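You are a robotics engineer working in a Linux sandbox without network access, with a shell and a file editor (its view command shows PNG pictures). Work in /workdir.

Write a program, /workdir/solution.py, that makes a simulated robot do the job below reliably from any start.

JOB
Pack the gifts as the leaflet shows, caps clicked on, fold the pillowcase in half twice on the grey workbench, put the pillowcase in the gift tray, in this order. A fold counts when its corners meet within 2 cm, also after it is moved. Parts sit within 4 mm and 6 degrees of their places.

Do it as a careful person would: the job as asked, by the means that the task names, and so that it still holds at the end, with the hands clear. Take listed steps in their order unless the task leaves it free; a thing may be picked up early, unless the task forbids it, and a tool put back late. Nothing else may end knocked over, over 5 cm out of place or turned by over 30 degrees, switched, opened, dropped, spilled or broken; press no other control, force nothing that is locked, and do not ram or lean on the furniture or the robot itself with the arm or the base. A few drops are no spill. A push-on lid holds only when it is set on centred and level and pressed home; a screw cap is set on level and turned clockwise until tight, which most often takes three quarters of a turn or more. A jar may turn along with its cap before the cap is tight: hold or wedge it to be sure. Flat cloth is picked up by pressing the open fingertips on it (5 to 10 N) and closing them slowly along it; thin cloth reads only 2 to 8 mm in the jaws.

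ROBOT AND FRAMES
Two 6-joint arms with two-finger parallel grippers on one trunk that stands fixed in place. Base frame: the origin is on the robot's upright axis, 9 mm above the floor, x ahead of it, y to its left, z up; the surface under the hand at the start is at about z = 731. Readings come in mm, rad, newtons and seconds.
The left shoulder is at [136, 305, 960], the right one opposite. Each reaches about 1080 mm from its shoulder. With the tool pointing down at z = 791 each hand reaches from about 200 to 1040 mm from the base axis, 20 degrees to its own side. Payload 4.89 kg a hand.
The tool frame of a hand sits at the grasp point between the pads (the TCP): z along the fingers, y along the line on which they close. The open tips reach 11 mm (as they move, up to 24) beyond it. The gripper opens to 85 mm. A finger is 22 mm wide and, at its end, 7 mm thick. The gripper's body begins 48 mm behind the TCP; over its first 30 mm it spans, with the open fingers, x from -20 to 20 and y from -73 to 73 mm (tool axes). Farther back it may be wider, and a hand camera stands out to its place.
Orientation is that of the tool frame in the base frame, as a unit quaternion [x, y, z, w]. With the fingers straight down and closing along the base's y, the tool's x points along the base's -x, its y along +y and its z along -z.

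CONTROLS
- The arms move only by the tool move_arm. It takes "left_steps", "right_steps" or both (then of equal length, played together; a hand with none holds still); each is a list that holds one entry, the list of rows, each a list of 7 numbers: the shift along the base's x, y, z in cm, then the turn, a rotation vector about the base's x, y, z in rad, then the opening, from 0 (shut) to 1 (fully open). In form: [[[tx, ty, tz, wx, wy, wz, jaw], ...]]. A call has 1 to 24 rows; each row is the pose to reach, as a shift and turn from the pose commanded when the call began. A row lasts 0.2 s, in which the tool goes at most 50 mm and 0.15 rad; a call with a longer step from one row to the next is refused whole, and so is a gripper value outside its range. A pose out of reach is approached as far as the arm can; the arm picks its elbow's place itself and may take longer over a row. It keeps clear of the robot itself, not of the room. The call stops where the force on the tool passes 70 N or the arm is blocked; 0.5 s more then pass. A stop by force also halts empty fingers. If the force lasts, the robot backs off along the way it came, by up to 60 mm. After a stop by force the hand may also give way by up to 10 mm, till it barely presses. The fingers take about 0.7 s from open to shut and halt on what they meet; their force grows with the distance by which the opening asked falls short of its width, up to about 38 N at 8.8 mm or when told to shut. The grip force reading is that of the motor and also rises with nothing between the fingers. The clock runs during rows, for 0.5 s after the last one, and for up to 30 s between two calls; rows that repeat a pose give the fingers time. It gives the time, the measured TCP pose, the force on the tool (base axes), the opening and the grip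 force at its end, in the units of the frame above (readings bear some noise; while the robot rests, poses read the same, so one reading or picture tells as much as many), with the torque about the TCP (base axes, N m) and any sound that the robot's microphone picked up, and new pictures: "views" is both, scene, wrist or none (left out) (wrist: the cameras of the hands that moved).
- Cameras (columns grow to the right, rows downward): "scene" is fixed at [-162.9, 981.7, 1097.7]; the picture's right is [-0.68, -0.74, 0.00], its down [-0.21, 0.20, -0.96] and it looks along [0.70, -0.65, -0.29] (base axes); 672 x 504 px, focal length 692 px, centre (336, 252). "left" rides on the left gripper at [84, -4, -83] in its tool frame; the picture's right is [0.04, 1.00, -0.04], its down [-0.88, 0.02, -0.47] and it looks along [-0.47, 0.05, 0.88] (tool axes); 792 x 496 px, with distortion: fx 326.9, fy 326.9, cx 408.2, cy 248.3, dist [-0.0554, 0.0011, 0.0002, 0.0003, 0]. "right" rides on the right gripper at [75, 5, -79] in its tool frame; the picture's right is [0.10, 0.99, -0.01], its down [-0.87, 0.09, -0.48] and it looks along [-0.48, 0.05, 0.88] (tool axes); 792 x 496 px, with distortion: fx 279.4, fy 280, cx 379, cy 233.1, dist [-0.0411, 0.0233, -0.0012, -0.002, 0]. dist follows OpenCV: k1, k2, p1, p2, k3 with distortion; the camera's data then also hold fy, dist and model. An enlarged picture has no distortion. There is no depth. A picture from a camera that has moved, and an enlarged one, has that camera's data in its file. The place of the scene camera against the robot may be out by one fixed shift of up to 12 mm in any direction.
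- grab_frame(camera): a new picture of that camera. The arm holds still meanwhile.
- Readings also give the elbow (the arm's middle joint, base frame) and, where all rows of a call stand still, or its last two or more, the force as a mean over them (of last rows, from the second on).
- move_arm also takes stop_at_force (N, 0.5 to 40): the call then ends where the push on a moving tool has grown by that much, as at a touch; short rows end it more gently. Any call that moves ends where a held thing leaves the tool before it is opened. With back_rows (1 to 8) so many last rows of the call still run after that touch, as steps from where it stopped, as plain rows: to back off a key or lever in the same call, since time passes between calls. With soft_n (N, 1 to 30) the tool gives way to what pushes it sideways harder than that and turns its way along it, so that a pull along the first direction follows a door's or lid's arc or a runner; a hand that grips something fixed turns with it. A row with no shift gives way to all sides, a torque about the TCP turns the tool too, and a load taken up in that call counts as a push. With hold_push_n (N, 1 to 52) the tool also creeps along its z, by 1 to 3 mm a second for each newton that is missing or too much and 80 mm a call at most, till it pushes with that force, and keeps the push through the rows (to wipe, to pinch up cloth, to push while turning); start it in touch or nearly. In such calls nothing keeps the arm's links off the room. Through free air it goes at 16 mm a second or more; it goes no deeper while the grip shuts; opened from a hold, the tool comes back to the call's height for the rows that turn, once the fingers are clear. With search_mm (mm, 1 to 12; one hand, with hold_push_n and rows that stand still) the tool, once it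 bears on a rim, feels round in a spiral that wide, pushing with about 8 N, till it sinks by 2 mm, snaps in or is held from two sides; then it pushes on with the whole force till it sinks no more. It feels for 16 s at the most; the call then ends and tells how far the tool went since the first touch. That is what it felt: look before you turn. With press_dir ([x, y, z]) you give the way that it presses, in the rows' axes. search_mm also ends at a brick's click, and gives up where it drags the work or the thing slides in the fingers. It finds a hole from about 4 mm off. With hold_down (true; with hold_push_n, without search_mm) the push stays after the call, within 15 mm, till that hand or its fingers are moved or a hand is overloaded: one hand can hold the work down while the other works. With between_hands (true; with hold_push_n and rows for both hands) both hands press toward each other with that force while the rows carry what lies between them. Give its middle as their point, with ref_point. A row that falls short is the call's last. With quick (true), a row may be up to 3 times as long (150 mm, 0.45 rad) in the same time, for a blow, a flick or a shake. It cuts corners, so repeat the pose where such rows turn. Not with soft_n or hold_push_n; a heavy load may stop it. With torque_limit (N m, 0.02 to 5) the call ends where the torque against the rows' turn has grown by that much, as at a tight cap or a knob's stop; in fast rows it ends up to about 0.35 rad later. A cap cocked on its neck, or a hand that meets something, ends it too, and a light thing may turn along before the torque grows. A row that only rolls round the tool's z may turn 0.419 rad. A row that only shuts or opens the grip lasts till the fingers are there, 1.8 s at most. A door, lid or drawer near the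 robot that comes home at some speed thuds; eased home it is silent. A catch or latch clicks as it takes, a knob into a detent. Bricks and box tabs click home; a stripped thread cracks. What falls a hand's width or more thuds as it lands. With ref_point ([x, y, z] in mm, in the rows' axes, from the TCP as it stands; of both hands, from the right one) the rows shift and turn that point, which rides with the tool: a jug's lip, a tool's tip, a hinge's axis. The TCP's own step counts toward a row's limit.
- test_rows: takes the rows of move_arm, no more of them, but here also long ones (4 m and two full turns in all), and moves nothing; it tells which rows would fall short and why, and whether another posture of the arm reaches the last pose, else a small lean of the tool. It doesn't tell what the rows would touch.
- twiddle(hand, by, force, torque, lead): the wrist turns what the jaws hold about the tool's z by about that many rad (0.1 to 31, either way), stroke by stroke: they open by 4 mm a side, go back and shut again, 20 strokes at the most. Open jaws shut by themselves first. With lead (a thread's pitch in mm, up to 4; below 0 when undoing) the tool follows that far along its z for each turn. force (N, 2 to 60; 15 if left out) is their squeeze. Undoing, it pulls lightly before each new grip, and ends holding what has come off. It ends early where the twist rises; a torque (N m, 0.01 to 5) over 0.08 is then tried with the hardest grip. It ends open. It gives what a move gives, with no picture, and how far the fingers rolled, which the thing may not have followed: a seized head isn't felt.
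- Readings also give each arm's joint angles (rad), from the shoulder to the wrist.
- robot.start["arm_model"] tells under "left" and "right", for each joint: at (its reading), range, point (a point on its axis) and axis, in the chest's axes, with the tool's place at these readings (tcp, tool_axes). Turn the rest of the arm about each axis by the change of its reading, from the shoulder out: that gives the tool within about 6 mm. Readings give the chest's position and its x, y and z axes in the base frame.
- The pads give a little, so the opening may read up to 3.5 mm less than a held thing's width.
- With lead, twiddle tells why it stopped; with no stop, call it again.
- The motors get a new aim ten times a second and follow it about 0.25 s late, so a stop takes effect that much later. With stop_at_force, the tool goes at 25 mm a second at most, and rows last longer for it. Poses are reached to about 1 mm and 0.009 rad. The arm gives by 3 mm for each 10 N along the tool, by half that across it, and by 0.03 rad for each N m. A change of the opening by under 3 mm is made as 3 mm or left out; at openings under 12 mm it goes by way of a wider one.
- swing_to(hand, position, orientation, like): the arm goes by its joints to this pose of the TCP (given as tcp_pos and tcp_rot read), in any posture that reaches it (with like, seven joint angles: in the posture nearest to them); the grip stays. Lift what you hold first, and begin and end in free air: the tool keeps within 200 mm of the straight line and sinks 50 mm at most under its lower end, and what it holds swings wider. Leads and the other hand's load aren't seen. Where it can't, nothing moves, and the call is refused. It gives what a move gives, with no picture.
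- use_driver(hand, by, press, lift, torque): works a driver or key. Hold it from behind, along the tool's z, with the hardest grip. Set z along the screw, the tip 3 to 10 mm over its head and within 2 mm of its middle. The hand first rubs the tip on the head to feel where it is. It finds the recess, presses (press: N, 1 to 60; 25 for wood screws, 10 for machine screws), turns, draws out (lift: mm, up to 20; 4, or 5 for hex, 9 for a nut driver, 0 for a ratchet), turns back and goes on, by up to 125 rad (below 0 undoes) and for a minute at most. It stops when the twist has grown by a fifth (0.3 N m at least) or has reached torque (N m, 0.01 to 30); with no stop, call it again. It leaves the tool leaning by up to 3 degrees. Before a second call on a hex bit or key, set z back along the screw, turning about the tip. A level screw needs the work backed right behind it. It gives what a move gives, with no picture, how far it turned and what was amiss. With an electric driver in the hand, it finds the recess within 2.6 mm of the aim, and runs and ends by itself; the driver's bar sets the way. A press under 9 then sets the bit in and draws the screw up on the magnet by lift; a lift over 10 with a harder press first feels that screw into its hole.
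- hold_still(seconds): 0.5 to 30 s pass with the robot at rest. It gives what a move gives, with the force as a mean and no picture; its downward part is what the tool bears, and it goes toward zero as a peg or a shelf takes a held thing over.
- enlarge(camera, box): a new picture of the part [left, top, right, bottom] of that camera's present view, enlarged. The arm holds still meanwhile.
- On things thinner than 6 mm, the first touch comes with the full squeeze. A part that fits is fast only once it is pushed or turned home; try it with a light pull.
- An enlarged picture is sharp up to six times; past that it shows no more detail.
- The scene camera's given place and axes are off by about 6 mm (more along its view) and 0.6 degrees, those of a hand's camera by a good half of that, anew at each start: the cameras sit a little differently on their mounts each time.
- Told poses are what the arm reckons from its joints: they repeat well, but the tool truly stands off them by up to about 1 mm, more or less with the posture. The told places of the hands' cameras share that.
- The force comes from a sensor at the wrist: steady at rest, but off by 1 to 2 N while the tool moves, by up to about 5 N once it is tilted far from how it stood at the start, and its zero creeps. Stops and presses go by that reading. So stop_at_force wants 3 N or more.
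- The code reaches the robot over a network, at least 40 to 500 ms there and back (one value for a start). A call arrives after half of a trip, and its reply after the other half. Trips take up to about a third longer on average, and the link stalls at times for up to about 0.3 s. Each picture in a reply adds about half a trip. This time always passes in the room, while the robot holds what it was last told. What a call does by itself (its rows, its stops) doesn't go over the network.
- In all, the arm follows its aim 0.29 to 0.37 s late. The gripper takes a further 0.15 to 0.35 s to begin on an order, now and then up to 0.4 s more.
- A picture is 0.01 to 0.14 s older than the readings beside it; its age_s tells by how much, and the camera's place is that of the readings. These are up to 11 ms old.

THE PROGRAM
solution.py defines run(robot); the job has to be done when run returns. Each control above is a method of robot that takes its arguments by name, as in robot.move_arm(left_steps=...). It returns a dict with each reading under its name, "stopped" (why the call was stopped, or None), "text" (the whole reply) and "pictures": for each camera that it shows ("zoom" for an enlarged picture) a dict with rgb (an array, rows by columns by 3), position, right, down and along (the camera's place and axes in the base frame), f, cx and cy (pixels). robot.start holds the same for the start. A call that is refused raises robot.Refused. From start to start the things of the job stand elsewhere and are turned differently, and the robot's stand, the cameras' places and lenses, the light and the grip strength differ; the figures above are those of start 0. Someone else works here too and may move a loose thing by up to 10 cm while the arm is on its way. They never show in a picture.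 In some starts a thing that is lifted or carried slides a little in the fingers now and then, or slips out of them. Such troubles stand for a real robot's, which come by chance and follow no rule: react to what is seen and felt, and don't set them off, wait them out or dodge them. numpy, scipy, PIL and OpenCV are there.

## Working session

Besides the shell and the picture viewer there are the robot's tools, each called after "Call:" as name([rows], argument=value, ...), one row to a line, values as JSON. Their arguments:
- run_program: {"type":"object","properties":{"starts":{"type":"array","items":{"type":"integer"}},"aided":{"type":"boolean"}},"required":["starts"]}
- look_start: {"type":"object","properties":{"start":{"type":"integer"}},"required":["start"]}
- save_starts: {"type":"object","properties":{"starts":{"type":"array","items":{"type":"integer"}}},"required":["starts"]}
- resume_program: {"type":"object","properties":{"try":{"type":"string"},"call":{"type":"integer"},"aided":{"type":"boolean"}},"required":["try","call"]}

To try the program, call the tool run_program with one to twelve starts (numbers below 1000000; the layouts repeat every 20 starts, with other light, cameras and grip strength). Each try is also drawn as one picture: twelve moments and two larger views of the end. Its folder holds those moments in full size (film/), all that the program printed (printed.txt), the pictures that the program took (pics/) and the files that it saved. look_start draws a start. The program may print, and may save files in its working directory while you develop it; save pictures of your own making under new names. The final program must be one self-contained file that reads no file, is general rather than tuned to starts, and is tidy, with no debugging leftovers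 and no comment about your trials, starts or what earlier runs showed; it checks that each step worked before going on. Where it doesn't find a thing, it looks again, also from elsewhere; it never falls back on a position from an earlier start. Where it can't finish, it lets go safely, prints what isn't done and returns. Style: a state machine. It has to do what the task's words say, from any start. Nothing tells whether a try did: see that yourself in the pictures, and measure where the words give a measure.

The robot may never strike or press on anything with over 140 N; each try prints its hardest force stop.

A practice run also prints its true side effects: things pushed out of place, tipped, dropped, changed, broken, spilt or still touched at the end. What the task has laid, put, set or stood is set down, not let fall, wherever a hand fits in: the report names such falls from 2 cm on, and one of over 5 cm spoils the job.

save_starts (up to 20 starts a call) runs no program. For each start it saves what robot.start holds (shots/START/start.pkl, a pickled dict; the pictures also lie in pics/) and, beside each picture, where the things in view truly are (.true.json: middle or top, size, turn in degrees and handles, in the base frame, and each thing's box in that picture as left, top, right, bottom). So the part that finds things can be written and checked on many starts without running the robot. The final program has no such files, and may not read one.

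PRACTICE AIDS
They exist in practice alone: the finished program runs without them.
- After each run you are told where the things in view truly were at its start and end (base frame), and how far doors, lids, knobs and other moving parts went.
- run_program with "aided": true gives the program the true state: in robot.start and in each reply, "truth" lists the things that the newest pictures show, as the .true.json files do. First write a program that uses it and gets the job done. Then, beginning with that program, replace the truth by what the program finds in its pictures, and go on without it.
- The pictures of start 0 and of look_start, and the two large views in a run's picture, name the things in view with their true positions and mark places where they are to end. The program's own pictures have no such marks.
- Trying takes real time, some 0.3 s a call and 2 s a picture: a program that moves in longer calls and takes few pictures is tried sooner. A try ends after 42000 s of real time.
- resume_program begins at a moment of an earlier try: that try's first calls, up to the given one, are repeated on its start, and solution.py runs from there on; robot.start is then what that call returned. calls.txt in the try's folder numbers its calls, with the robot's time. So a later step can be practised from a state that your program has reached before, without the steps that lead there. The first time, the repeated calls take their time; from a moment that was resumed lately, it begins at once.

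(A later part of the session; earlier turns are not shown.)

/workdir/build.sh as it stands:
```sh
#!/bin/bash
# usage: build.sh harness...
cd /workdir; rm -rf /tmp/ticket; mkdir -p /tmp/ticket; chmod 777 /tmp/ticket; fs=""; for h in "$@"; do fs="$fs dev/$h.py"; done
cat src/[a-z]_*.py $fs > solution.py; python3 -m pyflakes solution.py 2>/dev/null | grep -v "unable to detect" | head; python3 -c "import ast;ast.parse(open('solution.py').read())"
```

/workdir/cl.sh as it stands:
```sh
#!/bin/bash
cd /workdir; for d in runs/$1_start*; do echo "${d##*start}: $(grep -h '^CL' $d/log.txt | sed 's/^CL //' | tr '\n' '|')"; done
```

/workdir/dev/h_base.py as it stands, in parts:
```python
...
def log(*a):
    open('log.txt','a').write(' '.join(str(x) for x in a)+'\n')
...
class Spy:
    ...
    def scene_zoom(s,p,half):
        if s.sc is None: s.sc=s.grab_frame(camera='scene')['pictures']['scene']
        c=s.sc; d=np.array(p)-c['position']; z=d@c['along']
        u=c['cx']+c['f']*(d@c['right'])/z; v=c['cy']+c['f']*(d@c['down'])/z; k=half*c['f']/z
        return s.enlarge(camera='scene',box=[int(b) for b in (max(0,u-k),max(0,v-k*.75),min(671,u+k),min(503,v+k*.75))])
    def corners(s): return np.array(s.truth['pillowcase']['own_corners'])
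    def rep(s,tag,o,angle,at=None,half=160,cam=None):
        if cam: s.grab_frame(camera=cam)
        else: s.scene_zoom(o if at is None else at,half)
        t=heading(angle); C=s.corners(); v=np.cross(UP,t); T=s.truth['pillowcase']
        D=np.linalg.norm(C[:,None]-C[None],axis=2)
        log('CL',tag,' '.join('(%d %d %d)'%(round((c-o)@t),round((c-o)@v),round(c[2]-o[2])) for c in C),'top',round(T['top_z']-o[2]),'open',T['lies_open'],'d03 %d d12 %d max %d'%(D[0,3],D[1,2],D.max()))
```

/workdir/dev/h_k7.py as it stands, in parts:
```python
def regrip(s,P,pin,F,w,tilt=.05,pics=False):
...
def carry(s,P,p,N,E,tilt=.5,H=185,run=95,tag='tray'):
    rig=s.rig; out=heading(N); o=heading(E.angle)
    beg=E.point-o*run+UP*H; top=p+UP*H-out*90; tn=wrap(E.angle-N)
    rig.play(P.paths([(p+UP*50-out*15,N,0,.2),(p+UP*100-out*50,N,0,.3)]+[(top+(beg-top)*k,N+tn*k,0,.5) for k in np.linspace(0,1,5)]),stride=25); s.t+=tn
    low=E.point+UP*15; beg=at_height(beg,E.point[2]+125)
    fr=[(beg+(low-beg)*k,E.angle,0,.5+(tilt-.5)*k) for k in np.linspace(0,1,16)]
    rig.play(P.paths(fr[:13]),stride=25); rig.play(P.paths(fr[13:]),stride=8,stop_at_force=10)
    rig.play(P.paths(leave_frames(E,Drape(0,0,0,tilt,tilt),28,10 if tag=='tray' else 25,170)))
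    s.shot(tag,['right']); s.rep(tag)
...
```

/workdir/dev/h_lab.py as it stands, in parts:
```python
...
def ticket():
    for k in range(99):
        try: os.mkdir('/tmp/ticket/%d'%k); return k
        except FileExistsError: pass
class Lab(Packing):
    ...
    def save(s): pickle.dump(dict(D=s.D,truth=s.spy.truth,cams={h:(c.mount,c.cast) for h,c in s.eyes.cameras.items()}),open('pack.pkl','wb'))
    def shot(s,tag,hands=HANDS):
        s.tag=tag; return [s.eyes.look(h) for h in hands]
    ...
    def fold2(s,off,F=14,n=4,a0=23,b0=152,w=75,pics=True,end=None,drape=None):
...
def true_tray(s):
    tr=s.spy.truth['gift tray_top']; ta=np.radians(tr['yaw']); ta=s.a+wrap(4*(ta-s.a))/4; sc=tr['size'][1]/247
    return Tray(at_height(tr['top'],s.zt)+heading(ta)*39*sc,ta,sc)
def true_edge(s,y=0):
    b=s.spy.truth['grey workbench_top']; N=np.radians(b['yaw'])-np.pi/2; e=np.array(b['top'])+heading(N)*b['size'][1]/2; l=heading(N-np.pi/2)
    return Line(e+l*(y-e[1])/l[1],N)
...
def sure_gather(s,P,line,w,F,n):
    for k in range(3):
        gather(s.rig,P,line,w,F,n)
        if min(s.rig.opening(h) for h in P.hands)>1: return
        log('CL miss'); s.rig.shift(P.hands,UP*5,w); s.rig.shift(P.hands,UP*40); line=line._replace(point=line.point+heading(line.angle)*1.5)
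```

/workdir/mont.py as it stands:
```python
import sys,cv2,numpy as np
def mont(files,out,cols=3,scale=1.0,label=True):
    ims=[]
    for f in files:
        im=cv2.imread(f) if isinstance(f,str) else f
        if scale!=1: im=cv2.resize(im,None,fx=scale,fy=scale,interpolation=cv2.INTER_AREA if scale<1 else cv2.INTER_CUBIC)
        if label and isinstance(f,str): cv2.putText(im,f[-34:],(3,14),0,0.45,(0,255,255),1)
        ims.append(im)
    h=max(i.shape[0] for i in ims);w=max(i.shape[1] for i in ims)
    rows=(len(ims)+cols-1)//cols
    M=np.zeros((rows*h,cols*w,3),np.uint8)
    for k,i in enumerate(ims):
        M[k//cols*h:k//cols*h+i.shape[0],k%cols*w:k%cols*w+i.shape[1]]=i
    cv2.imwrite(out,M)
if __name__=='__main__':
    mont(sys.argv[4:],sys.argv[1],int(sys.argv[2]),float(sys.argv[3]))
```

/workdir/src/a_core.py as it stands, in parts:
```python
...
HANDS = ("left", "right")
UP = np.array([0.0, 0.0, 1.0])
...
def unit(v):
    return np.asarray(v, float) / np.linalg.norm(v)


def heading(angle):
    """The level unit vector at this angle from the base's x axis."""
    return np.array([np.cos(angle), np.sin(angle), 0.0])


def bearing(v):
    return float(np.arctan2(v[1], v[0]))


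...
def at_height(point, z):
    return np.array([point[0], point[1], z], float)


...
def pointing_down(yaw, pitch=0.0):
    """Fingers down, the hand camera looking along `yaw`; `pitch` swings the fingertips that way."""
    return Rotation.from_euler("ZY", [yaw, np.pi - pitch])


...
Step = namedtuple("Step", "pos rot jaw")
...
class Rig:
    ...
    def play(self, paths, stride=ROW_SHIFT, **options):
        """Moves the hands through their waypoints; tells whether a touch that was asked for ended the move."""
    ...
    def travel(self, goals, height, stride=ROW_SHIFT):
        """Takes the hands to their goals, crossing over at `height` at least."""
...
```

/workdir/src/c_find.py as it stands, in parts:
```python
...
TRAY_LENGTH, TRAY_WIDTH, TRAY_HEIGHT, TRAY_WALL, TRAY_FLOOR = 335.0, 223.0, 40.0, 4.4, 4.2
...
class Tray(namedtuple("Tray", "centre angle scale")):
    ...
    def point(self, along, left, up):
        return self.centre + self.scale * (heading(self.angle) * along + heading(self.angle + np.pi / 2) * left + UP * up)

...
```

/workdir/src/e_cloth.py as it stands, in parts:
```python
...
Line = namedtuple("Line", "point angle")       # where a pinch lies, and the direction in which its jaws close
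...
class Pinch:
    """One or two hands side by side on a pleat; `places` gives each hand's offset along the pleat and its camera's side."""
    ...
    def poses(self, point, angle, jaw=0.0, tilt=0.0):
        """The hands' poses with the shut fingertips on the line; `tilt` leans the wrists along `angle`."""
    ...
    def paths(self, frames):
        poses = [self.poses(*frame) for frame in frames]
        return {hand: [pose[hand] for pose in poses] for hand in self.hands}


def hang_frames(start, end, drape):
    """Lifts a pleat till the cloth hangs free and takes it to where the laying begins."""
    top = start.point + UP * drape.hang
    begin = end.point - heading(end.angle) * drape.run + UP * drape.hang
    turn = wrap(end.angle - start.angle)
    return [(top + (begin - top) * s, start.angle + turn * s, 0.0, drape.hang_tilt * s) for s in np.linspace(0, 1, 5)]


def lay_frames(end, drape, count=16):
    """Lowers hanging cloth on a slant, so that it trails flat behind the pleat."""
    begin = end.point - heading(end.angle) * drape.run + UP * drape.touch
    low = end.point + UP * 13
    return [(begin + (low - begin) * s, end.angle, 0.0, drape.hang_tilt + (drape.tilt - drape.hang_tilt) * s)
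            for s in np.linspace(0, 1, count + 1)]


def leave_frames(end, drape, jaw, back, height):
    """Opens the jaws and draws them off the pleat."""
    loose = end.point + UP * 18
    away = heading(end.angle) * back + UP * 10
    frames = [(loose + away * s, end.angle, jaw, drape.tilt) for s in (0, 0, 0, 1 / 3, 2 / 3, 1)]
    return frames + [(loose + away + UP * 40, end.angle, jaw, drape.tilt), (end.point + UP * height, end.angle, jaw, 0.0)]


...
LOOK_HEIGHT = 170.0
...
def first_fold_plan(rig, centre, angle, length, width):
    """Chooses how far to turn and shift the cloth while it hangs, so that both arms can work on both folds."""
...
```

View /workdir/v/a.jpg

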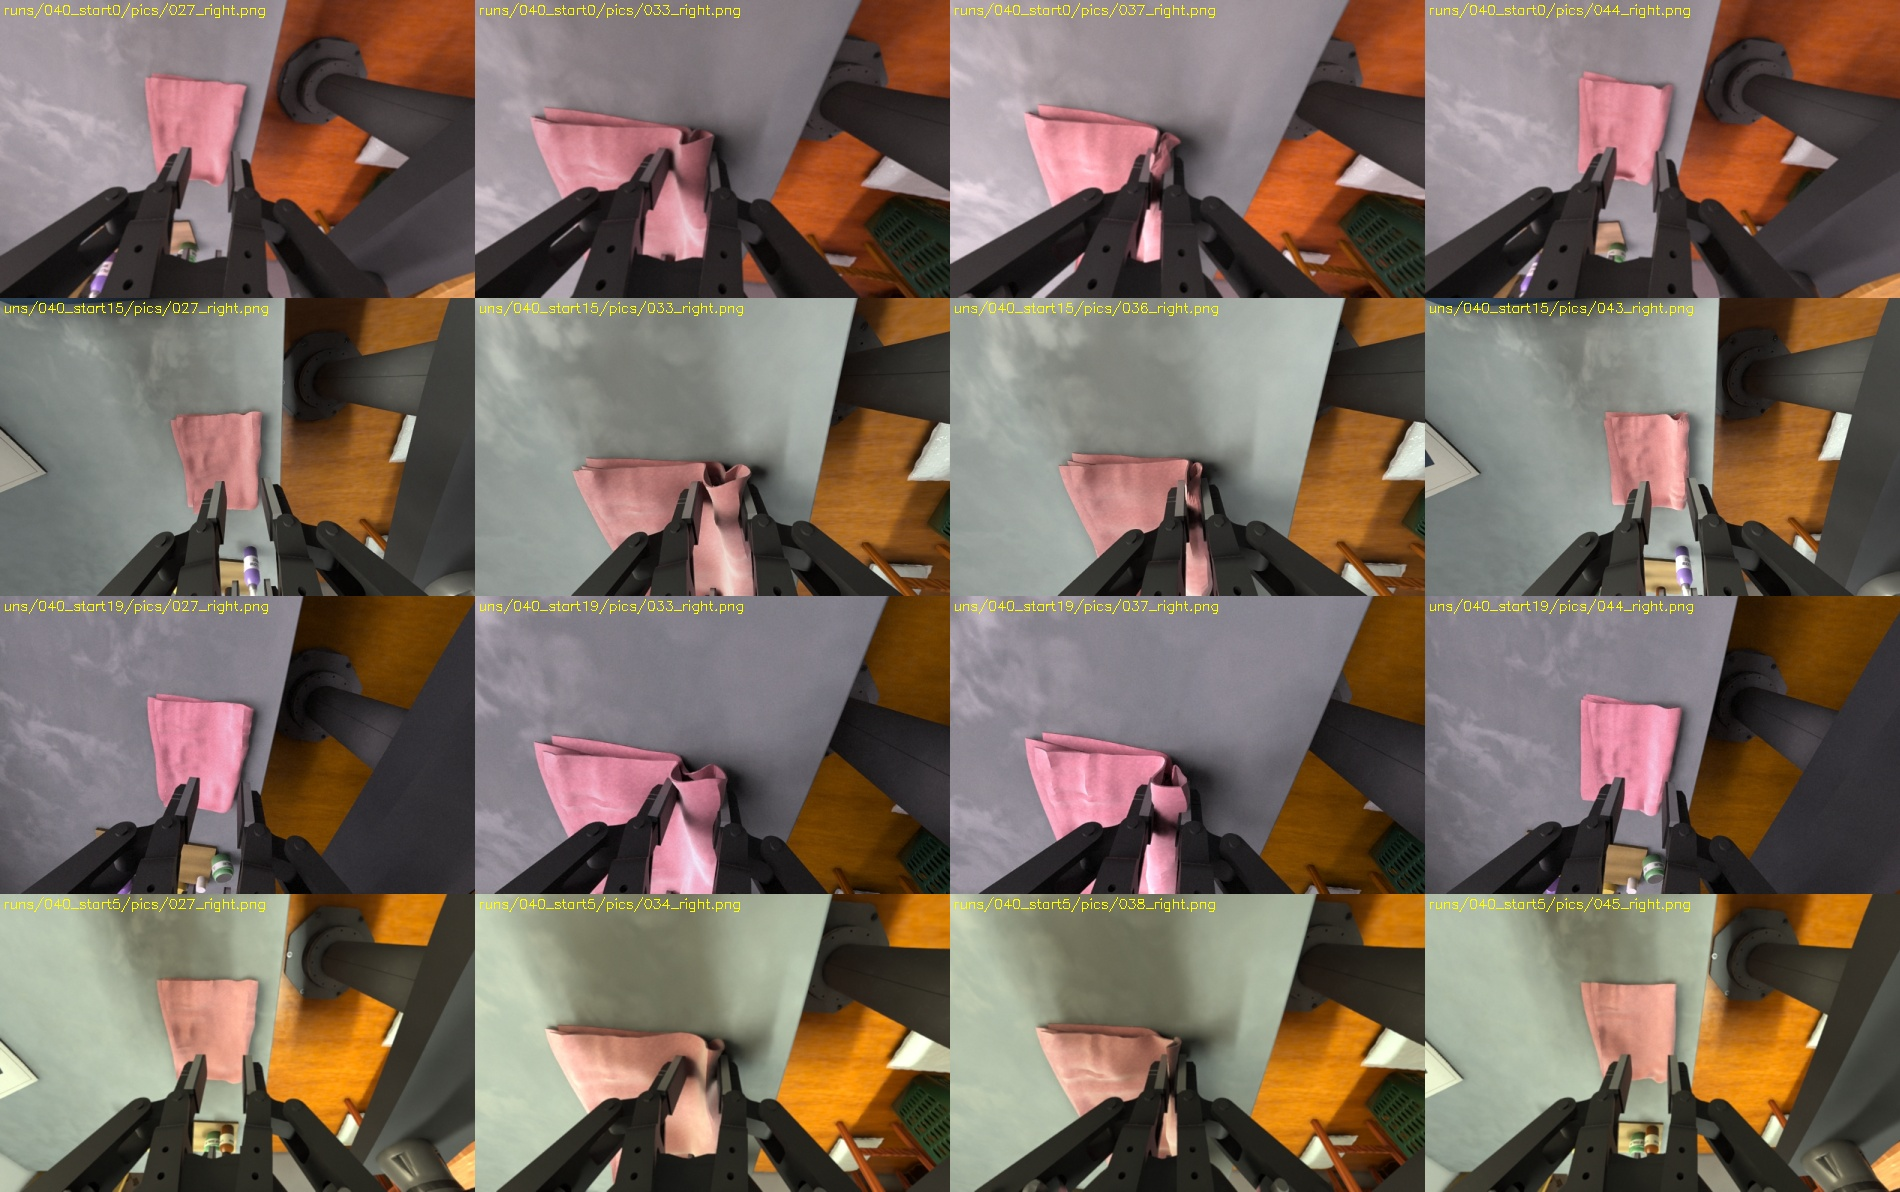

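```bash
cd /workdir && python3 - <<'EOF'
t=open('/workdir/dev/h_k7.py').read()
c=t.index('def run')
run='''def shear(s,tag):
    s.shot(tag,['right']); C=s.spy.corners(); u=unit(C[0]+C[3]-C[1]-C[2]); v=np.cross(UP,u)
    log('CL',tag,'%d,%d %d,%d'%tuple(round(x) for x in((C[0]-C[3])@u,(C[0]-C[3])@v,(C[1]-C[2])@u,(C[1]-C[2])@v)))
def fold1(s,dl,drift):
    spy,rig=s.spy,s.rig
    s.zt=zt=spy.truth['grey workbench_top']['top'][2]; C=spy.corners(); c=at_height(C.mean(0),zt); s.a=bearing(C[2]+C[3]-C[0]-C[1])
    plan,m=first_fold_plan(rig,c,s.a,403,302); plan=plan._replace(start=Line(c,plan.start.angle+dl)); P=plan.pinch
    rig.travel({h:Step(np.array([380.0,540.0 if h=='left' else -540.0,zt+300]),pointing_down(0),85) for h in HANDS},zt+250)
    rig.travel(P.poses(c+UP*100,plan.start.angle,48),zt+250)
    sure_gather(s,P,plan.start,48,8,1)
    rig.play(P.paths(hang_frames(plan.start,plan.end,plan.drape)),stride=25)
    F=lay_frames(plan.end,plan.drape); side=heading(plan.end.angle+np.pi/2)
    F=[(f[0]+side*drift*max(0,k-10)/6,)+f[1:] for k,f in enumerate(F)]
    rig.play(P.paths(F),stride=25); shear(s,'dn')
    rig.play(P.paths(leave_frames(plan.end._replace(point=plan.end.point+side*drift),plan.drape,28,25,LOOK_HEIGHT))); shear(s,'strip0')
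def run(robot):
    s=Lab(robot); rig=s.rig; i=ticket()
    dl,drift=[(-.012,0),(-.025,0),(-.04,0),(0,25),(0,-25),(0,0)][i%6]; L,F=[(78,4),(85,4),(78,7)][i//4]
    log('CL',dl,drift,L,F)
    try:
        c0=s.spy.corners().mean(0); fold1(s,dl,drift); e=true_edge(s,0); l=heading(e.angle-np.pi/2); out=heading(e.angle)
        P=Pinch({'right':(-22,1),'left':(-165,-1)}); d0=(c0-e.point)@l
        e=e._replace(point=e.point+l*(d0-97)-out*100)
        s.fold2(-2,pics=False,end=e); s.rep('f2')
        def pin():
            C=s.spy.corners(); return Line(e.point+out*(((C[2]+C[3])/2-e.point)@out+L),e.angle)
        for k in range(1):
            p=regrip(s,P,pin(),F,min(85,165-L)); carry(s,P,p,e.angle,Line(p,e.angle),.35,150,165,'re')
        p=regrip(s,P,pin(),F,min(85,165-L)); tr=true_tray(s)
        carry(s,P,p,e.angle,Line(tr.point(-163,0,TRAY_FLOOR)+heading(tr.angle)*70-heading(tr.angle+np.pi/2)*min(97,107*tr.scale-10),tr.angle+np.pi),.35,165,247*tr.scale-105); log('CL s%.2f'%tr.scale)
        s.spy.scene_zoom(tr.point(-40,0,0),170)
    except Exception as e: log('CL EXC',repr(e)[:150],traceback.extract_tb(e.__traceback__)[1].lineno)
    finally: s.save()
'''
open('/workdir/dev/h_k8.py','w').write(t[:c].replace("E.point[2]+125","E.point[2]+110")+run)
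EOF
./build.sh h_base h_lab h_k8
```

```text
(no output)
```

Call:
run_program(starts=[0,1,3,4,5,8,11,13,14,15,17,19], aided=true)

```text
start 0: the program ran to its end; ended at 119 s after 43 calls; force stops 0; side effects: none; picture: runs/041_start0/film.png
truly, at the start (base frame, mm): pillow mist bottle middle [692.0, 629.0, 791.0], turned -49.0 degrees; sleep balm jar middle [500.0, 507.0, 761.0], turned 4.0 degrees; lavender oil bottle middle [606.0, 560.0, 779.0], turned 139.0 degrees; white spray cap middle [718.0, 522.0, 753.0], turned -111.0 degrees; balm lid middle [599.0, 443.0, 747.0], turned 126.0 degrees; pillowcase middle [688.0, 191.0, 731.0], its own corners [[452.0, 298.0, 732.0], [520.0, 4.0, 732.0], [914.0, 90.0, 733.0], [846.0, 383.0, 732.0]], 100% lying open; grey workbench top [865.0, 203.0, 731.0], turned -76.0 degrees; gift tray top [715.0, -178.0, 735.0], turned -76.0 degrees; small gift board middle [616.0, 522.0, 735.0], turned -65.0 degrees
truly, at the end (base frame, mm): pillow mist bottle middle [692.0, 629.0, 791.0], turned -49.0 degrees; sleep balm jar middle [500.0, 507.0, 761.0], turned 4.0 degrees; lavender oil bottle middle [606.0, 560.0, 779.0], turned 139.0 degrees; white spray cap middle [718.0, 522.0, 753.0], turned -111.0 degrees; balm lid middle [599.0, 443.0, 747.0], turned 126.0 degrees; pillowcase middle [683.0, -185.0, 741.0], its own corners [[783.0, -243.0, 739.0], [782.0, -252.0, 737.0], [783.0, -253.0, 736.0], [759.0, -256.0, 741.0]], 25% lying open; grey workbench top [865.0, 203.0, 731.0], turned -76.0 degrees; gift tray top [715.0, -178.0, 735.0], turned -76.0 degrees; gift tray middle [753.0, -169.0, 751.0], turned -76.0 degrees

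start 1: the program ran to its end; ended at 109 s after 43 calls; force stops 0; side effects: none; picture: runs/041_start1/film.png
truly, at the start (base frame, mm): pillow mist bottle middle [639.0, 324.0, 788.0], turned 152.0 degrees; sleep balm jar middle [489.0, 311.0, 761.0], turned -63.0 degrees; lavender oil bottle middle [625.0, 209.0, 777.0], turned -41.0 degrees; white spray cap middle [753.0, 229.0, 753.0], turned 15.0 degrees; balm lid middle [709.0, 295.0, 747.0], turned -1.0 degrees; pillowcase middle [638.0, -65.0, 732.0], its own corners [[434.0, 94.0, 732.0], [431.0, -208.0, 732.0], [833.0, -218.0, 733.0], [837.0, 84.0, 732.0]], 100% lying open; grey workbench top [812.0, -96.0, 731.0], turned -90.0 degrees; gift tray top [579.0, -430.0, 735.0], turned -90.0 degrees; small gift board middle [622.0, 269.0, 735.0], turned -110.0 degrees; gift tray middle [616.0, -430.0, 750.0], turned -90.0 degrees; gift set leaflet middle [1009.0, -68.0, 858.0], turned -85.0 degrees
truly, at the end (base frame, mm): pillow mist bottle middle [639.0, 324.0, 788.0], turned 152.0 degrees; sleep balm jar middle [489.0, 311.0, 761.0], turned -63.0 degrees; lavender oil bottle middle [625.0, 209.0, 777.0], turned -41.0 degrees; white spray cap middle [753.0, 229.0, 753.0], turned 15.0 degrees; balm lid middle [709.0, 295.0, 747.0], turned -1.0 degrees; pillowcase middle [556.0, -425.0, 741.0], its own corners [[622.0, -512.0, 739.0], [622.0, -524.0, 737.0], [621.0, -524.0, 736.0], [608.0, -508.0, 741.0]], 25% lying open; grey workbench top [812.0, -96.0, 731.0], turned -90.0 degrees; gift tray top [577.0, -423.0, 735.0], turned -92.0 degrees; gift tray middle [614.0, -424.0, 750.0], turned -92.0 degrees

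start 3: the program ran to its end; ended at 123 s after 43 calls; force stops 0; side effects: gt case is still touched; picture: runs/041_start3/film.png
truly, at the start (base frame, mm): pillow mist bottle middle [657.0, 317.0, 798.0], turned -26.0 degrees; sleep balm jar middle [437.0, 303.0, 767.0], turned 163.0 degrees; lavender oil bottle middle [507.0, 359.0, 786.0], turned -45.0 degrees; white spray cap middle [639.0, 359.0, 758.0], turned -110.0 degrees; balm lid middle [490.0, 230.0, 752.0], turned 162.0 degrees; pillowcase middle [558.0, -12.0, 737.0], its own corners [[353.0, 146.0, 737.0], [351.0, -156.0, 737.0], [754.0, -163.0, 738.0], [756.0, 138.0, 737.0]], 100% lying open; grey workbench top [732.0, -41.0, 736.0], turned -90.0 degrees; gift tray top [497.0, -377.0, 740.0], turned -90.0 degrees; small gift board middle [562.0, 317.0, 740.0], turned -63.0 degrees; gift tray middle [539.0, -377.0, 757.0], turned -90.0 degrees
truly, at the end (base frame, mm): pillow mist bottle middle [657.0, 317.0, 798.0], turned -26.0 degrees; sleep balm jar middle [437.0, 303.0, 767.0], turned 163.0 degrees; lavender oil bottle middle [507.0, 359.0, 786.0], turned -45.0 degrees; white spray cap middle [639.0, 359.0, 758.0], turned -110.0 degrees; balm lid middle [490.0, 230.0, 752.0], turned 162.0 degrees; pillowcase middle [472.0, -379.0, 747.0], its own corners [[542.0, -473.0, 744.0], [539.0, -478.0, 743.0], [538.0, -484.0, 741.0], [527.0, -472.0, 746.0]], 24% lying open; grey workbench top [732.0, -41.0, 736.0], turned -90.0 degrees; gift tray top [497.0, -377.0, 740.0], turned -90.0 degrees; gift tray middle [539.0, -377.0, 757.0], turned -90.0 degrees

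start 4: the program ran to its end; ended at 113 s after 43 calls; force stops 0; side effects: none; picture: runs/041_start4/film.png
truly, at the start (base frame, mm): pillow mist bottle middle [480.0, 418.0, 795.0], turned -55.0 degrees; sleep balm jar middle [420.0, 324.0, 759.0], turned -165.0 degrees; lavender oil bottle middle [671.0, 408.0, 784.0], turned -78.0 degrees; white spray cap middle [567.0, 419.0, 759.0], turned 160.0 degrees; balm lid middle [593.0, 349.0, 754.0], turned -82.0 degrees; pillowcase middle [576.0, 43.0, 738.0], its own corners [[369.0, 198.0, 739.0], [372.0, -104.0, 739.0], [774.0, -105.0, 740.0], [772.0, 196.0, 739.0]], 100% lying open; grey workbench top [751.0, 16.0, 738.0], turned -89.0 degrees; gift tray top [525.0, -323.0, 742.0], turned -89.0 degrees; gift tray middle [562.0, -323.0, 757.0], turned -89.0 degrees; small gift board middle [555.0, 390.0, 742.0], turned -106.0 degrees; gift set leaflet middle [945.0, 4.0, 875.0], turned -80.0 degrees
truly, at the end (base frame, mm): pillow mist bottle middle [480.0, 418.0, 795.0], turned -55.0 degrees; sleep balm jar middle [420.0, 324.0, 759.0], turned -165.0 degrees; lavender oil bottle middle [671.0, 408.0, 784.0], turned -78.0 degrees; white spray cap middle [567.0, 419.0, 759.0], turned 160.0 degrees; balm lid middle [593.0, 349.0, 754.0], turned -82.0 degrees; pillowcase middle [513.0, -322.0, 747.0], its own corners [[584.0, -415.0, 746.0], [577.0, -421.0, 744.0], [581.0, -423.0, 742.0], [567.0, -420.0, 748.0]], 26% lying open; grey workbench top [751.0, 16.0, 738.0], turned -89.0 degrees; gift tray top [525.0, -323.0, 742.0], turned -89.0 degrees; gift tray middle [562.0, -323.0, 757.0], turned -89.0 degrees

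start 5: the program ran to its end; ended at 133 s after 43 calls; force stops 0; side effects: none; picture: runs/041_start5/film.png
truly, at the start (base frame, mm): pillow mist bottle middle [761.0, 227.0, 813.0], turned 27.0 degrees; sleep balm jar middle [575.0, 310.0, 781.0], turned -104.0 degrees; lavender oil bottle middle [538.0, 277.0, 800.0], turned -2.0 degrees; white spray cap middle [668.0, 425.0, 762.0], turned -10.0 degrees; balm lid middle [750.0, 346.0, 765.0], turned -46.0 degrees; pillowcase middle [643.0, -9.0, 749.0], its own corners [[462.0, 176.0, 749.0], [418.0, -122.0, 749.0], [815.0, -187.0, 751.0], [860.0, 111.0, 749.0]], 100% lying open; grey workbench top [811.0, -63.0, 748.0], turned -98.0 degrees; gift tray top [529.0, -362.0, 753.0], turned -98.0 degrees; small gift board middle [652.0, 311.0, 752.0], turned -101.0 degrees; gift tray middle [572.0, -368.0, 770.0], turned -98.0 degrees
truly, at the end (base frame, mm): pillow mist bottle middle [761.0, 227.0, 813.0], turned 27.0 degrees; sleep balm jar middle [575.0, 310.0, 781.0], turned -104.0 degrees; lavender oil bottle middle [538.0, 277.0, 800.0], turned -2.0 degrees; white spray cap middle [668.0, 425.0, 762.0], turned -10.0 degrees; balm lid middle [750.0, 346.0, 765.0], turned -46.0 degrees; pillowcase middle [484.0, -355.0, 759.0], its own corners [[548.0, -450.0, 757.0], [553.0, -455.0, 754.0], [551.0, -458.0, 753.0], [525.0, -448.0, 759.0]], 25% lying open; grey workbench top [811.0, -63.0, 748.0], turned -98.0 degrees; gift tray top [529.0, -362.0, 753.0], turned -98.0 degrees; gift tray middle [572.0, -368.0, 770.0], turned -98.0 degrees

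start 8: the program ran to its end; ended at 112 s after 43 calls; force stops 0; side effects: none; picture: runs/041_start8/film.png
truly, at the start (base frame, mm): pillow mist bottle middle [598.0, 461.0, 810.0], turned 132.0 degrees; sleep balm jar middle [416.0, 514.0, 777.0], turned -55.0 degrees; lavender oil bottle middle [451.0, 429.0, 798.0], turned -88.0 degrees; white spray cap middle [553.0, 418.0, 772.0], turned -125.0 degrees; balm lid middle [656.0, 378.0, 766.0], turned 75.0 degrees; pillowcase middle [612.0, 130.0, 750.0], its own corners [[399.0, 278.0, 750.0], [412.0, -23.0, 750.0], [815.0, -11.0, 752.0], [802.0, 290.0, 750.0]], 100% lying open; grey workbench top [787.0, 110.0, 750.0], turned -87.0 degrees; gift tray top [570.0, -237.0, 753.0], turned -87.0 degrees; small gift board middle [560.0, 448.0, 754.0], turned -95.0 degrees; gift tray middle [610.0, -235.0, 769.0], turned -87.0 degrees
truly, at the end (base frame, mm): pillow mist bottle middle [598.0, 461.0, 810.0], turned 132.0 degrees; sleep balm jar middle [416.0, 514.0, 777.0], turned -55.0 degrees; lavender oil bottle middle [451.0, 429.0, 798.0], turned -88.0 degrees; white spray cap middle [553.0, 418.0, 772.0], turned -125.0 degrees; balm lid middle [656.0, 378.0, 766.0], turned 75.0 degrees; pillowcase middle [551.0, -241.0, 759.0], its own corners [[627.0, -330.0, 758.0], [623.0, -335.0, 756.0], [623.0, -342.0, 754.0], [611.0, -333.0, 760.0]], 26% lying open; grey workbench top [787.0, 110.0, 750.0], turned -87.0 degrees; gift tray top [570.0, -237.0, 753.0], turned -87.0 degrees; gift tray middle [610.0, -235.0, 769.0], turned -87.0 degrees

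start 11: the program ran to its end; ended at 121 s after 43 calls; force stops 0; side effects: none; picture: runs/041_start11/film.png
truly, at the start (base frame, mm): pillow mist bottle middle [687.0, 474.0, 788.0], turned 19.0 degrees; sleep balm jar middle [471.0, 454.0, 760.0], turned -93.0 degrees; lavender oil bottle middle [604.0, 486.0, 777.0], turned 39.0 degrees; white spray cap middle [451.0, 379.0, 752.0], turned -112.0 degrees; balm lid middle [565.0, 427.0, 747.0], turned -178.0 degrees; pillowcase middle [686.0, 133.0, 731.0], its own corners [[451.0, 242.0, 731.0], [515.0, -52.0, 731.0], [910.0, 28.0, 733.0], [846.0, 323.0, 731.0]], 100% lying open; grey workbench top [862.0, 142.0, 731.0], turned -77.0 degrees; gift tray top [709.0, -236.0, 734.0], turned -77.0 degrees; small gift board middle [577.0, 457.0, 735.0], turned -77.0 degrees; gift tray middle [746.0, -228.0, 749.0], turned -77.0 degrees
truly, at the end (base frame, mm): pillow mist bottle middle [687.0, 474.0, 788.0], turned 19.0 degrees; sleep balm jar middle [471.0, 454.0, 760.0], turned -93.0 degrees; lavender oil bottle middle [604.0, 486.0, 777.0], turned 39.0 degrees; white spray cap middle [451.0, 379.0, 752.0], turned -112.0 degrees; balm lid middle [565.0, 427.0, 747.0], turned -178.0 degrees; pillowcase middle [682.0, -233.0, 741.0], its own corners [[765.0, -316.0, 741.0], [770.0, -310.0, 737.0], [771.0, -317.0, 735.0], [752.0, -320.0, 741.0]], 26% lying open; grey workbench top [862.0, 142.0, 731.0], turned -77.0 degrees; gift tray top [709.0, -235.0, 734.0], turned -78.0 degrees; gift tray middle [745.0, -227.0, 749.0], turned -78.0 degrees

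start 13: the program ran to its end; ended at 110 s after 43 calls; force stops 0; side effects: none; picture: runs/041_start13/film.png
truly, at the start (base frame, mm): pillow mist bottle middle [616.0, 467.0, 796.0], turned 94.0 degrees; sleep balm jar middle [378.0, 436.0, 765.0], turned -8.0 degrees; lavender oil bottle middle [450.0, 527.0, 784.0], turned -128.0 degrees; white spray cap middle [457.0, 462.0, 756.0], turned -153.0 degrees; balm lid middle [496.0, 393.0, 746.0], turned -2.0 degrees; pillowcase middle [614.0, 148.0, 734.0], its own corners [[378.0, 253.0, 734.0], [448.0, -41.0, 734.0], [841.0, 48.0, 735.0], [771.0, 341.0, 734.0]], 100% lying open; grey workbench top [791.0, 161.0, 733.0], turned -76.0 degrees; gift tray top [641.0, -221.0, 737.0], turned -76.0 degrees; small gift board middle [493.0, 489.0, 737.0], turned -68.0 degrees; gift tray middle [682.0, -211.0, 754.0], turned -76.0 degrees
truly, at the end (base frame, mm): pillow mist bottle middle [616.0, 467.0, 796.0], turned 94.0 degrees; sleep balm jar middle [378.0, 436.0, 765.0], turned -8.0 degrees; lavender oil bottle middle [450.0, 527.0, 784.0], turned -128.0 degrees; white spray cap middle [457.0, 462.0, 756.0], turned -153.0 degrees; balm lid middle [496.0, 393.0, 746.0], turned -2.0 degrees; pillowcase middle [601.0, -236.0, 745.0], its own corners [[688.0, -307.0, 742.0], [688.0, -318.0, 740.0], [702.0, -306.0, 738.0], [676.0, -307.0, 744.0]], 25% lying open; grey workbench top [791.0, 161.0, 733.0], turned -76.0 degrees; gift tray top [641.0, -221.0, 737.0], turned -76.0 degrees; gift tray middle [682.0, -211.0, 754.0], turned -76.0 degrees

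start 14: the program ran to its end; ended at 107 s after 43 calls; force stops 0; side effects: none; picture: runs/041_start14/film.png
truly, at the start (base frame, mm): pillow mist bottle middle [717.0, 475.0, 809.0], turned 6.0 degrees; sleep balm jar middle [439.0, 389.0, 776.0], turned 74.0 degrees; lavender oil bottle middle [626.0, 459.0, 797.0], turned 33.0 degrees; white spray cap middle [514.0, 507.0, 772.0], turned -22.0 degrees; balm lid middle [444.0, 532.0, 766.0], turned -106.0 degrees; pillowcase middle [692.0, 160.0, 750.0], its own corners [[456.0, 266.0, 750.0], [524.0, -27.0, 750.0], [917.0, 59.0, 752.0], [849.0, 353.0, 750.0]], 100% lying open; grey workbench top [868.0, 172.0, 750.0], turned -76.0 degrees; gift tray top [720.0, -208.0, 753.0], turned -76.0 degrees; small gift board middle [574.0, 502.0, 754.0], turned -77.0 degrees; gift tray middle [758.0, -199.0, 769.0], turned -76.0 degrees
truly, at the end (base frame, mm): pillow mist bottle middle [717.0, 475.0, 809.0], turned 6.0 degrees; sleep balm jar middle [439.0, 389.0, 776.0], turned 74.0 degrees; lavender oil bottle middle [626.0, 459.0, 797.0], turned 33.0 degrees; white spray cap middle [514.0, 507.0, 772.0], turned -22.0 degrees; balm lid middle [444.0, 532.0, 766.0], turned -106.0 degrees; pillowcase middle [683.0, -213.0, 762.0], its own corners [[778.0, -283.0, 758.0], [781.0, -276.0, 756.0], [784.0, -289.0, 754.0], [742.0, -251.0, 758.0]], 24% lying open; grey workbench top [868.0, 172.0, 750.0], turned -76.0 degrees; gift tray top [720.0, -208.0, 753.0], turned -76.0 degrees; gift tray middle [758.0, -199.0, 769.0], turned -76.0 degrees

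start 15: the program ran to its end; ended at 106 s after 43 calls; force stops 0; side effects: none; picture: runs/041_start15/film.png
truly, at the start (base frame, mm): pillow mist bottle middle [499.0, 318.0, 779.0], turned 36.0 degrees; sleep balm jar middle [786.0, 440.0, 751.0], turned -68.0 degrees; lavender oil bottle middle [582.0, 460.0, 776.0], turned -146.0 degrees; white spray cap middle [630.0, 378.0, 752.0], turned -155.0 degrees; balm lid middle [707.0, 410.0, 746.0], turned 17.0 degrees; pillowcase middle [627.0, 47.0, 731.0], its own corners [[441.0, 227.0, 731.0], [406.0, -73.0, 731.0], [805.0, -124.0, 733.0], [840.0, 175.0, 731.0]], 100% lying open; grey workbench top [797.0, -1.0, 731.0], turned -96.0 degrees; gift tray top [531.0, -309.0, 734.0], turned -96.0 degrees; small gift board middle [637.0, 389.0, 735.0], turned -109.0 degrees; gift tray middle [567.0, -313.0, 749.0], turned -96.0 degrees
truly, at the end (base frame, mm): pillow mist bottle middle [499.0, 318.0, 779.0], turned 36.0 degrees; sleep balm jar middle [786.0, 440.0, 751.0], turned -68.0 degrees; lavender oil bottle middle [582.0, 460.0, 776.0], turned -146.0 degrees; white spray cap middle [630.0, 378.0, 752.0], turned -155.0 degrees; balm lid middle [707.0, 410.0, 746.0], turned 17.0 degrees; pillowcase middle [520.0, -307.0, 742.0], its own corners [[576.0, -405.0, 755.0], [571.0, -411.0, 754.0], [545.0, -405.0, 735.0], [559.0, -410.0, 758.0]], 25% lying open; grey workbench top [797.0, -1.0, 731.0], turned -96.0 degrees; gift tray top [531.0, -309.0, 734.0], turned -96.0 degrees; gift tray middle [567.0, -313.0, 749.0], turned -96.0 degrees

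start 17: the program ran to its end; ended at 108 s after 43 calls; force stops 0; side effects: none; picture: runs/041_start17/film.png
truly, at the start (base frame, mm): pillow mist bottle middle [664.0, 523.0, 754.0], turned 122.0 degrees; sleep balm jar middle [415.0, 399.0, 766.0], turned 150.0 degrees; lavender oil bottle middle [636.0, 381.0, 776.0], turned 119.0 degrees; white spray cap middle [501.0, 461.0, 758.0], turned 21.0 degrees; balm lid middle [451.0, 310.0, 751.0], turned -104.0 degrees; pillowcase middle [603.0, 79.0, 735.0], its own corners [[378.0, 207.0, 736.0], [419.0, -92.0, 736.0], [818.0, -43.0, 737.0], [778.0, 256.0, 736.0]], 100% lying open; grey workbench top [780.0, 75.0, 735.0], turned -82.0 degrees; gift tray top [594.0, -291.0, 739.0], turned -82.0 degrees; small gift board middle [494.0, 405.0, 739.0], turned -60.0 degrees; gift tray middle [635.0, -285.0, 755.0], turned -82.0 degrees; gift set leaflet middle [1017.0, -106.0, 862.0], turned -73.0 degrees
truly, at the end (base frame, mm): pillow mist bottle middle [664.0, 523.0, 754.0], turned 122.0 degrees; sleep balm jar middle [415.0, 399.0, 766.0], turned 150.0 degrees; lavender oil bottle middle [636.0, 381.0, 776.0], turned 119.0 degrees; white spray cap middle [501.0, 461.0, 758.0], turned 21.0 degrees; balm lid middle [451.0, 310.0, 751.0], turned -104.0 degrees; pillowcase middle [573.0, -296.0, 745.0], its own corners [[655.0, -381.0, 744.0], [652.0, -388.0, 741.0], [650.0, -393.0, 740.0], [641.0, -383.0, 746.0]], 27% lying open; grey workbench top [780.0, 75.0, 735.0], turned -82.0 degrees; gift tray top [594.0, -291.0, 739.0], turned -82.0 degrees; gift tray middle [635.0, -285.0, 755.0], turned -82.0 degrees

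start 19: the program ran to its end; ended at 124 s after 43 calls; force stops 0; side effects: none; picture: runs/041_start19/film.png
truly, at the start (base frame, mm): pillow mist bottle middle [602.0, 481.0, 747.0], turned 3.0 degrees; sleep balm jar middle [379.0, 308.0, 755.0], turned 33.0 degrees; lavender oil bottle middle [539.0, 437.0, 768.0], turned 25.0 degrees; white spray cap middle [417.0, 389.0, 751.0], turned -164.0 degrees; balm lid middle [474.0, 436.0, 742.0], turned -97.0 degrees; pillowcase middle [576.0, 67.0, 731.0], its own corners [[359.0, 207.0, 731.0], [382.0, -94.0, 731.0], [784.0, -67.0, 732.0], [761.0, 233.0, 731.0]], 100% lying open; grey workbench top [753.0, 52.0, 730.0], turned -85.0 degrees; gift tray top [550.0, -302.0, 734.0], turned -85.0 degrees; small gift board middle [530.0, 344.0, 734.0], turned -90.0 degrees; gift tray middle [587.0, -299.0, 749.0], turned -85.0 degrees
truly, at the end (base frame, mm): pillow mist bottle middle [602.0, 481.0, 747.0], turned 3.0 degrees; sleep balm jar middle [379.0, 308.0, 755.0], turned 33.0 degrees; lavender oil bottle middle [539.0, 437.0, 768.0], turned 25.0 degrees; white spray cap middle [417.0, 389.0, 751.0], turned -164.0 degrees; balm lid middle [474.0, 436.0, 742.0], turned -97.0 degrees; pillowcase middle [521.0, -299.0, 739.0], its own corners [[600.0, -385.0, 737.0], [598.0, -390.0, 736.0], [601.0, -393.0, 735.0], [587.0, -383.0, 740.0]], 26% lying open; grey workbench top [753.0, 52.0, 730.0], turned -85.0 degrees; gift tray top [550.0, -302.0, 734.0], turned -85.0 degrees; gift tray middle [587.0, -299.0, 749.0], turned -85.0 degrees
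```

```bash
cd /workdir && ./cl.sh 041 | sed 's/|pleat[^|]*//' | sort -k2
```

```text
1: -0.012 0 78 4|dn 7,0 7,0|strip0 8,0 8,0|f2 15,-2 8,4 0,10 z6 h26 a26 G19|j10/4 15,1 6,8 -3,14 z6 h47 a20 G22|re 15,3 10,13 6,18 z6 h25 a26 G20|j6/4 12,4 8,19 5,24 z5 h42 a20 G25|tray 14,4 14,16 13,16 z5 h34 a25 G22|s0.94|
4: -0.012 0 85 4|dn 4,0 4,5|strip0 4,0 4,5|f2 12,-2 2,7 -1,12 z6 h35 a27 G19|j10/8 15,-2 5,6 1,11 z6 h41 a22 G19|re 16,-3 12,2 9,10 z5 h31 a26 G16|j7/4 15,-4 11,2 8,9 z5 h41 a21 G16|tray 17,-5 10,1 14,3 z6 h34 a26 G18|s0.94|
11: -0.025 0 78 4|dn 6,3 5,4|strip0 5,2 5,4|f2 14,-1 5,3 -3,10 z7 h37 a26 G21|j12/5 12,-2 4,3 -2,11 z7 h42 a20 G20|re 13,-1 14,-3 8,9 z7 h37 a26 G15|j8/4 13,-1 14,-2 9,10 z7 h47 a19 G15|tray 14,-1 20,-6 19,1 z6 h40 a26 G21|s0.95|
3: -0.025 0 85 4|dn 6,-1 6,2|strip0 6,-1 6,2|f2 15,-1 9,2 2,8 z5 h32 a26 G16|j10/4 15,0 9,3 2,9 z5 h38 a21 G16|re 14,2 10,3 7,10 z5 h29 a25 G14|j11/4 13,1 10,3 7,10 z5 h38 a21 G13|tray 15,1 12,6 11,12 z5 h41 a24 G17|s1.06|
14: -0.04 0 78 4|dn 4,0 4,6|strip0 4,1 4,6|f2 7,3 5,-7 -5,2 z5 h39 a25 G13|j11/10 9,1 7,-7 -2,1 z5 h51 a18 G12|re 14,0 14,-9 11,0 z6 h40 a24 G17|j9/6 14,7 14,0 12,9 z6 h57 a17 G16|tray 27,40 32,34 32,47 z4 h38 a24 G57|s0.98|
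5: -0.04 0 78 7|dn 6,0 6,0|strip0 6,0 7,1|f2 15,-2 6,4 0,11 z5 h33 a26 G20|j9/4 16,-3 6,3 1,11 z5 h46 a20 G21|re 17,-3 13,3 7,9 z5 h34 a26 G17|j6/6 16,-3 13,2 9,9 z5 h49 a18 G16|tray 23,-1 29,3 27,6 z6 h36 a25 G29|s1.09|
15: 0 -25 78 7|dn 5,-1 5,3|strip0 6,-1 5,3|f2 11,-1 4,3 -1,6 z7 h38 a27 G14|j8/10 15,-2 7,3 2,5 z7 h52 a20 G16|re 15,-6 12,1 9,5 z6 h32 a26 G17|j7/10 17,-5 13,2 10,6 z6 h39 a21 G18|tray 16,-7 12,0 -14,-4 z23 h44 a25 G37|s0.93|
8: 0 -25 85 4|dn 5,0 6,3|strip0 5,0 6,3|f2 14,0 5,4 -4,11 z6 h43 a26 G21|j10/3 15,-1 5,4 -3,10 z6 h39 a22 G21|re 15,-1 10,2 10,10 z6 h28 a26 G15|j10/4 14,-2 9,1 9,9 z6 h42 a21 G15|tray 16,-2 12,3 12,10 z6 h28 a26 G16|s1.00|
19: 0 0 78 7|dn 8,-1 8,0|strip0 8,-1 8,0|f2 15,-1 6,4 -1,9 z5 h34 a26 G19|j6/4 14,1 6,6 -3,12 z5 h49 a20 G20|re 13,0 6,6 5,10 z5 h36 a25 G13|j6/9 14,0 7,6 6,11 z5 h46 a18 G14|tray 13,3 10,8 13,11 z5 h28 a26 G18|s0.94|
17: 0 0 85 4|dn 6,0 6,1|strip0 6,1 6,2|f2 12,-2 5,3 -1,8 z6 h35 a27 G17|j11/10 13,-2 7,3 1,8 z6 h38 a21 G17|re 13,0 11,0 9,5 z6 h36 a26 G13|j11/4 12,2 10,2 8,7 z6 h39 a22 G12|tray 14,0 10,6 8,11 z6 h36 a27 G15|s1.03|
0: 0 25 78 4|dn 7,4 8,4|strip0 7,3 7,5|f2 16,-4 7,1 -2,8 z4 h39 a27 G21|j10/4 16,-5 7,2 -2,9 z4 h45 a20 G23|re 16,-4 8,0 12,3 z4 h38 a25 G16|j7/8 18,-7 9,0 11,4 z4 h55 a18 G19|tray 26,-7 23,2 24,3 z5 h37 a25 G27|s1.00|
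13: 0 25 78 7|dn 8,2 8,2|strip0 9,2 9,2|f2 12,-2 8,4 0,10 z7 h39 a27 G18|j8/4 15,-2 11,4 3,10 z7 h46 a19 G18|re 13,-4 11,13 11,13 z6 h37 a26 G18|j6/10 16,-4 10,8 18,7 z7 h45 a19 G20|tray 12,3 9,14 25,5 z6 h45 a25 G27|s1.07|
```

```bash
cd /workdir && python3 mont.py v/a.jpg 3 0.7 $(for s in 14 15 1; do ls runs/041_start$s/pics/*right.png | tail -2;  ls runs/041_start$s/pics/*zoom.png | tail -1; done); tail -6 runs/041_start14/log.txt | cut -c1-300
```

```text
  [38] t=98.0 real=605  l:[773.9, -122.1, 940.4] F[1.8, -2.6, -1.0] T[0.03, 0.15, 0.0] o5.5 g15.6 r:[809.6, -261.1, 938.9] F[-0.6, 3.0, 1.0] T[-0.01, 0.16, 0.03] o8.4 g16.4  
  [39] t=101.7 real=640  l:[671.3, -146.9, 811.0] F[2.1, -2.0, -0.8] T[0.0, 0.19, 0.0] o5.5 g15.7 r:[705.4, -286.1, 810.6] F[-0.5, 1.9, 1.0] T[0.12, 0.12, 0.09] o8.4 g16.3  
  [40] t=103.8 real=660 {'stop_at_force': 10} l:[645.7, -153.7, 792.4] F[1.8, -1.1, 0.0] T[0.05, 0.19, 0.0] o5.5 g15.7 r:[679.5, -292.0, 792.1] F[0.3, 1.6, 0.7] T[0.03, 0.12, 0.03] o8.4 g16.2  
  [41] t=106.7 real=676  l:[653.1, -151.4, 948.7] F[0.7, 0.0, -0.4] T[0.0, 0.13, 0.0] o27.6 g0.0 r:[688.2, -290.4, 948.5] F[0.0, 0.4, -0.5] T[-0.06, 0.0, -0.01] o28.3 g0.1  
CL tray 27,40 32,34 32,47 z4 h38 a24 G57
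CL s0.98
```

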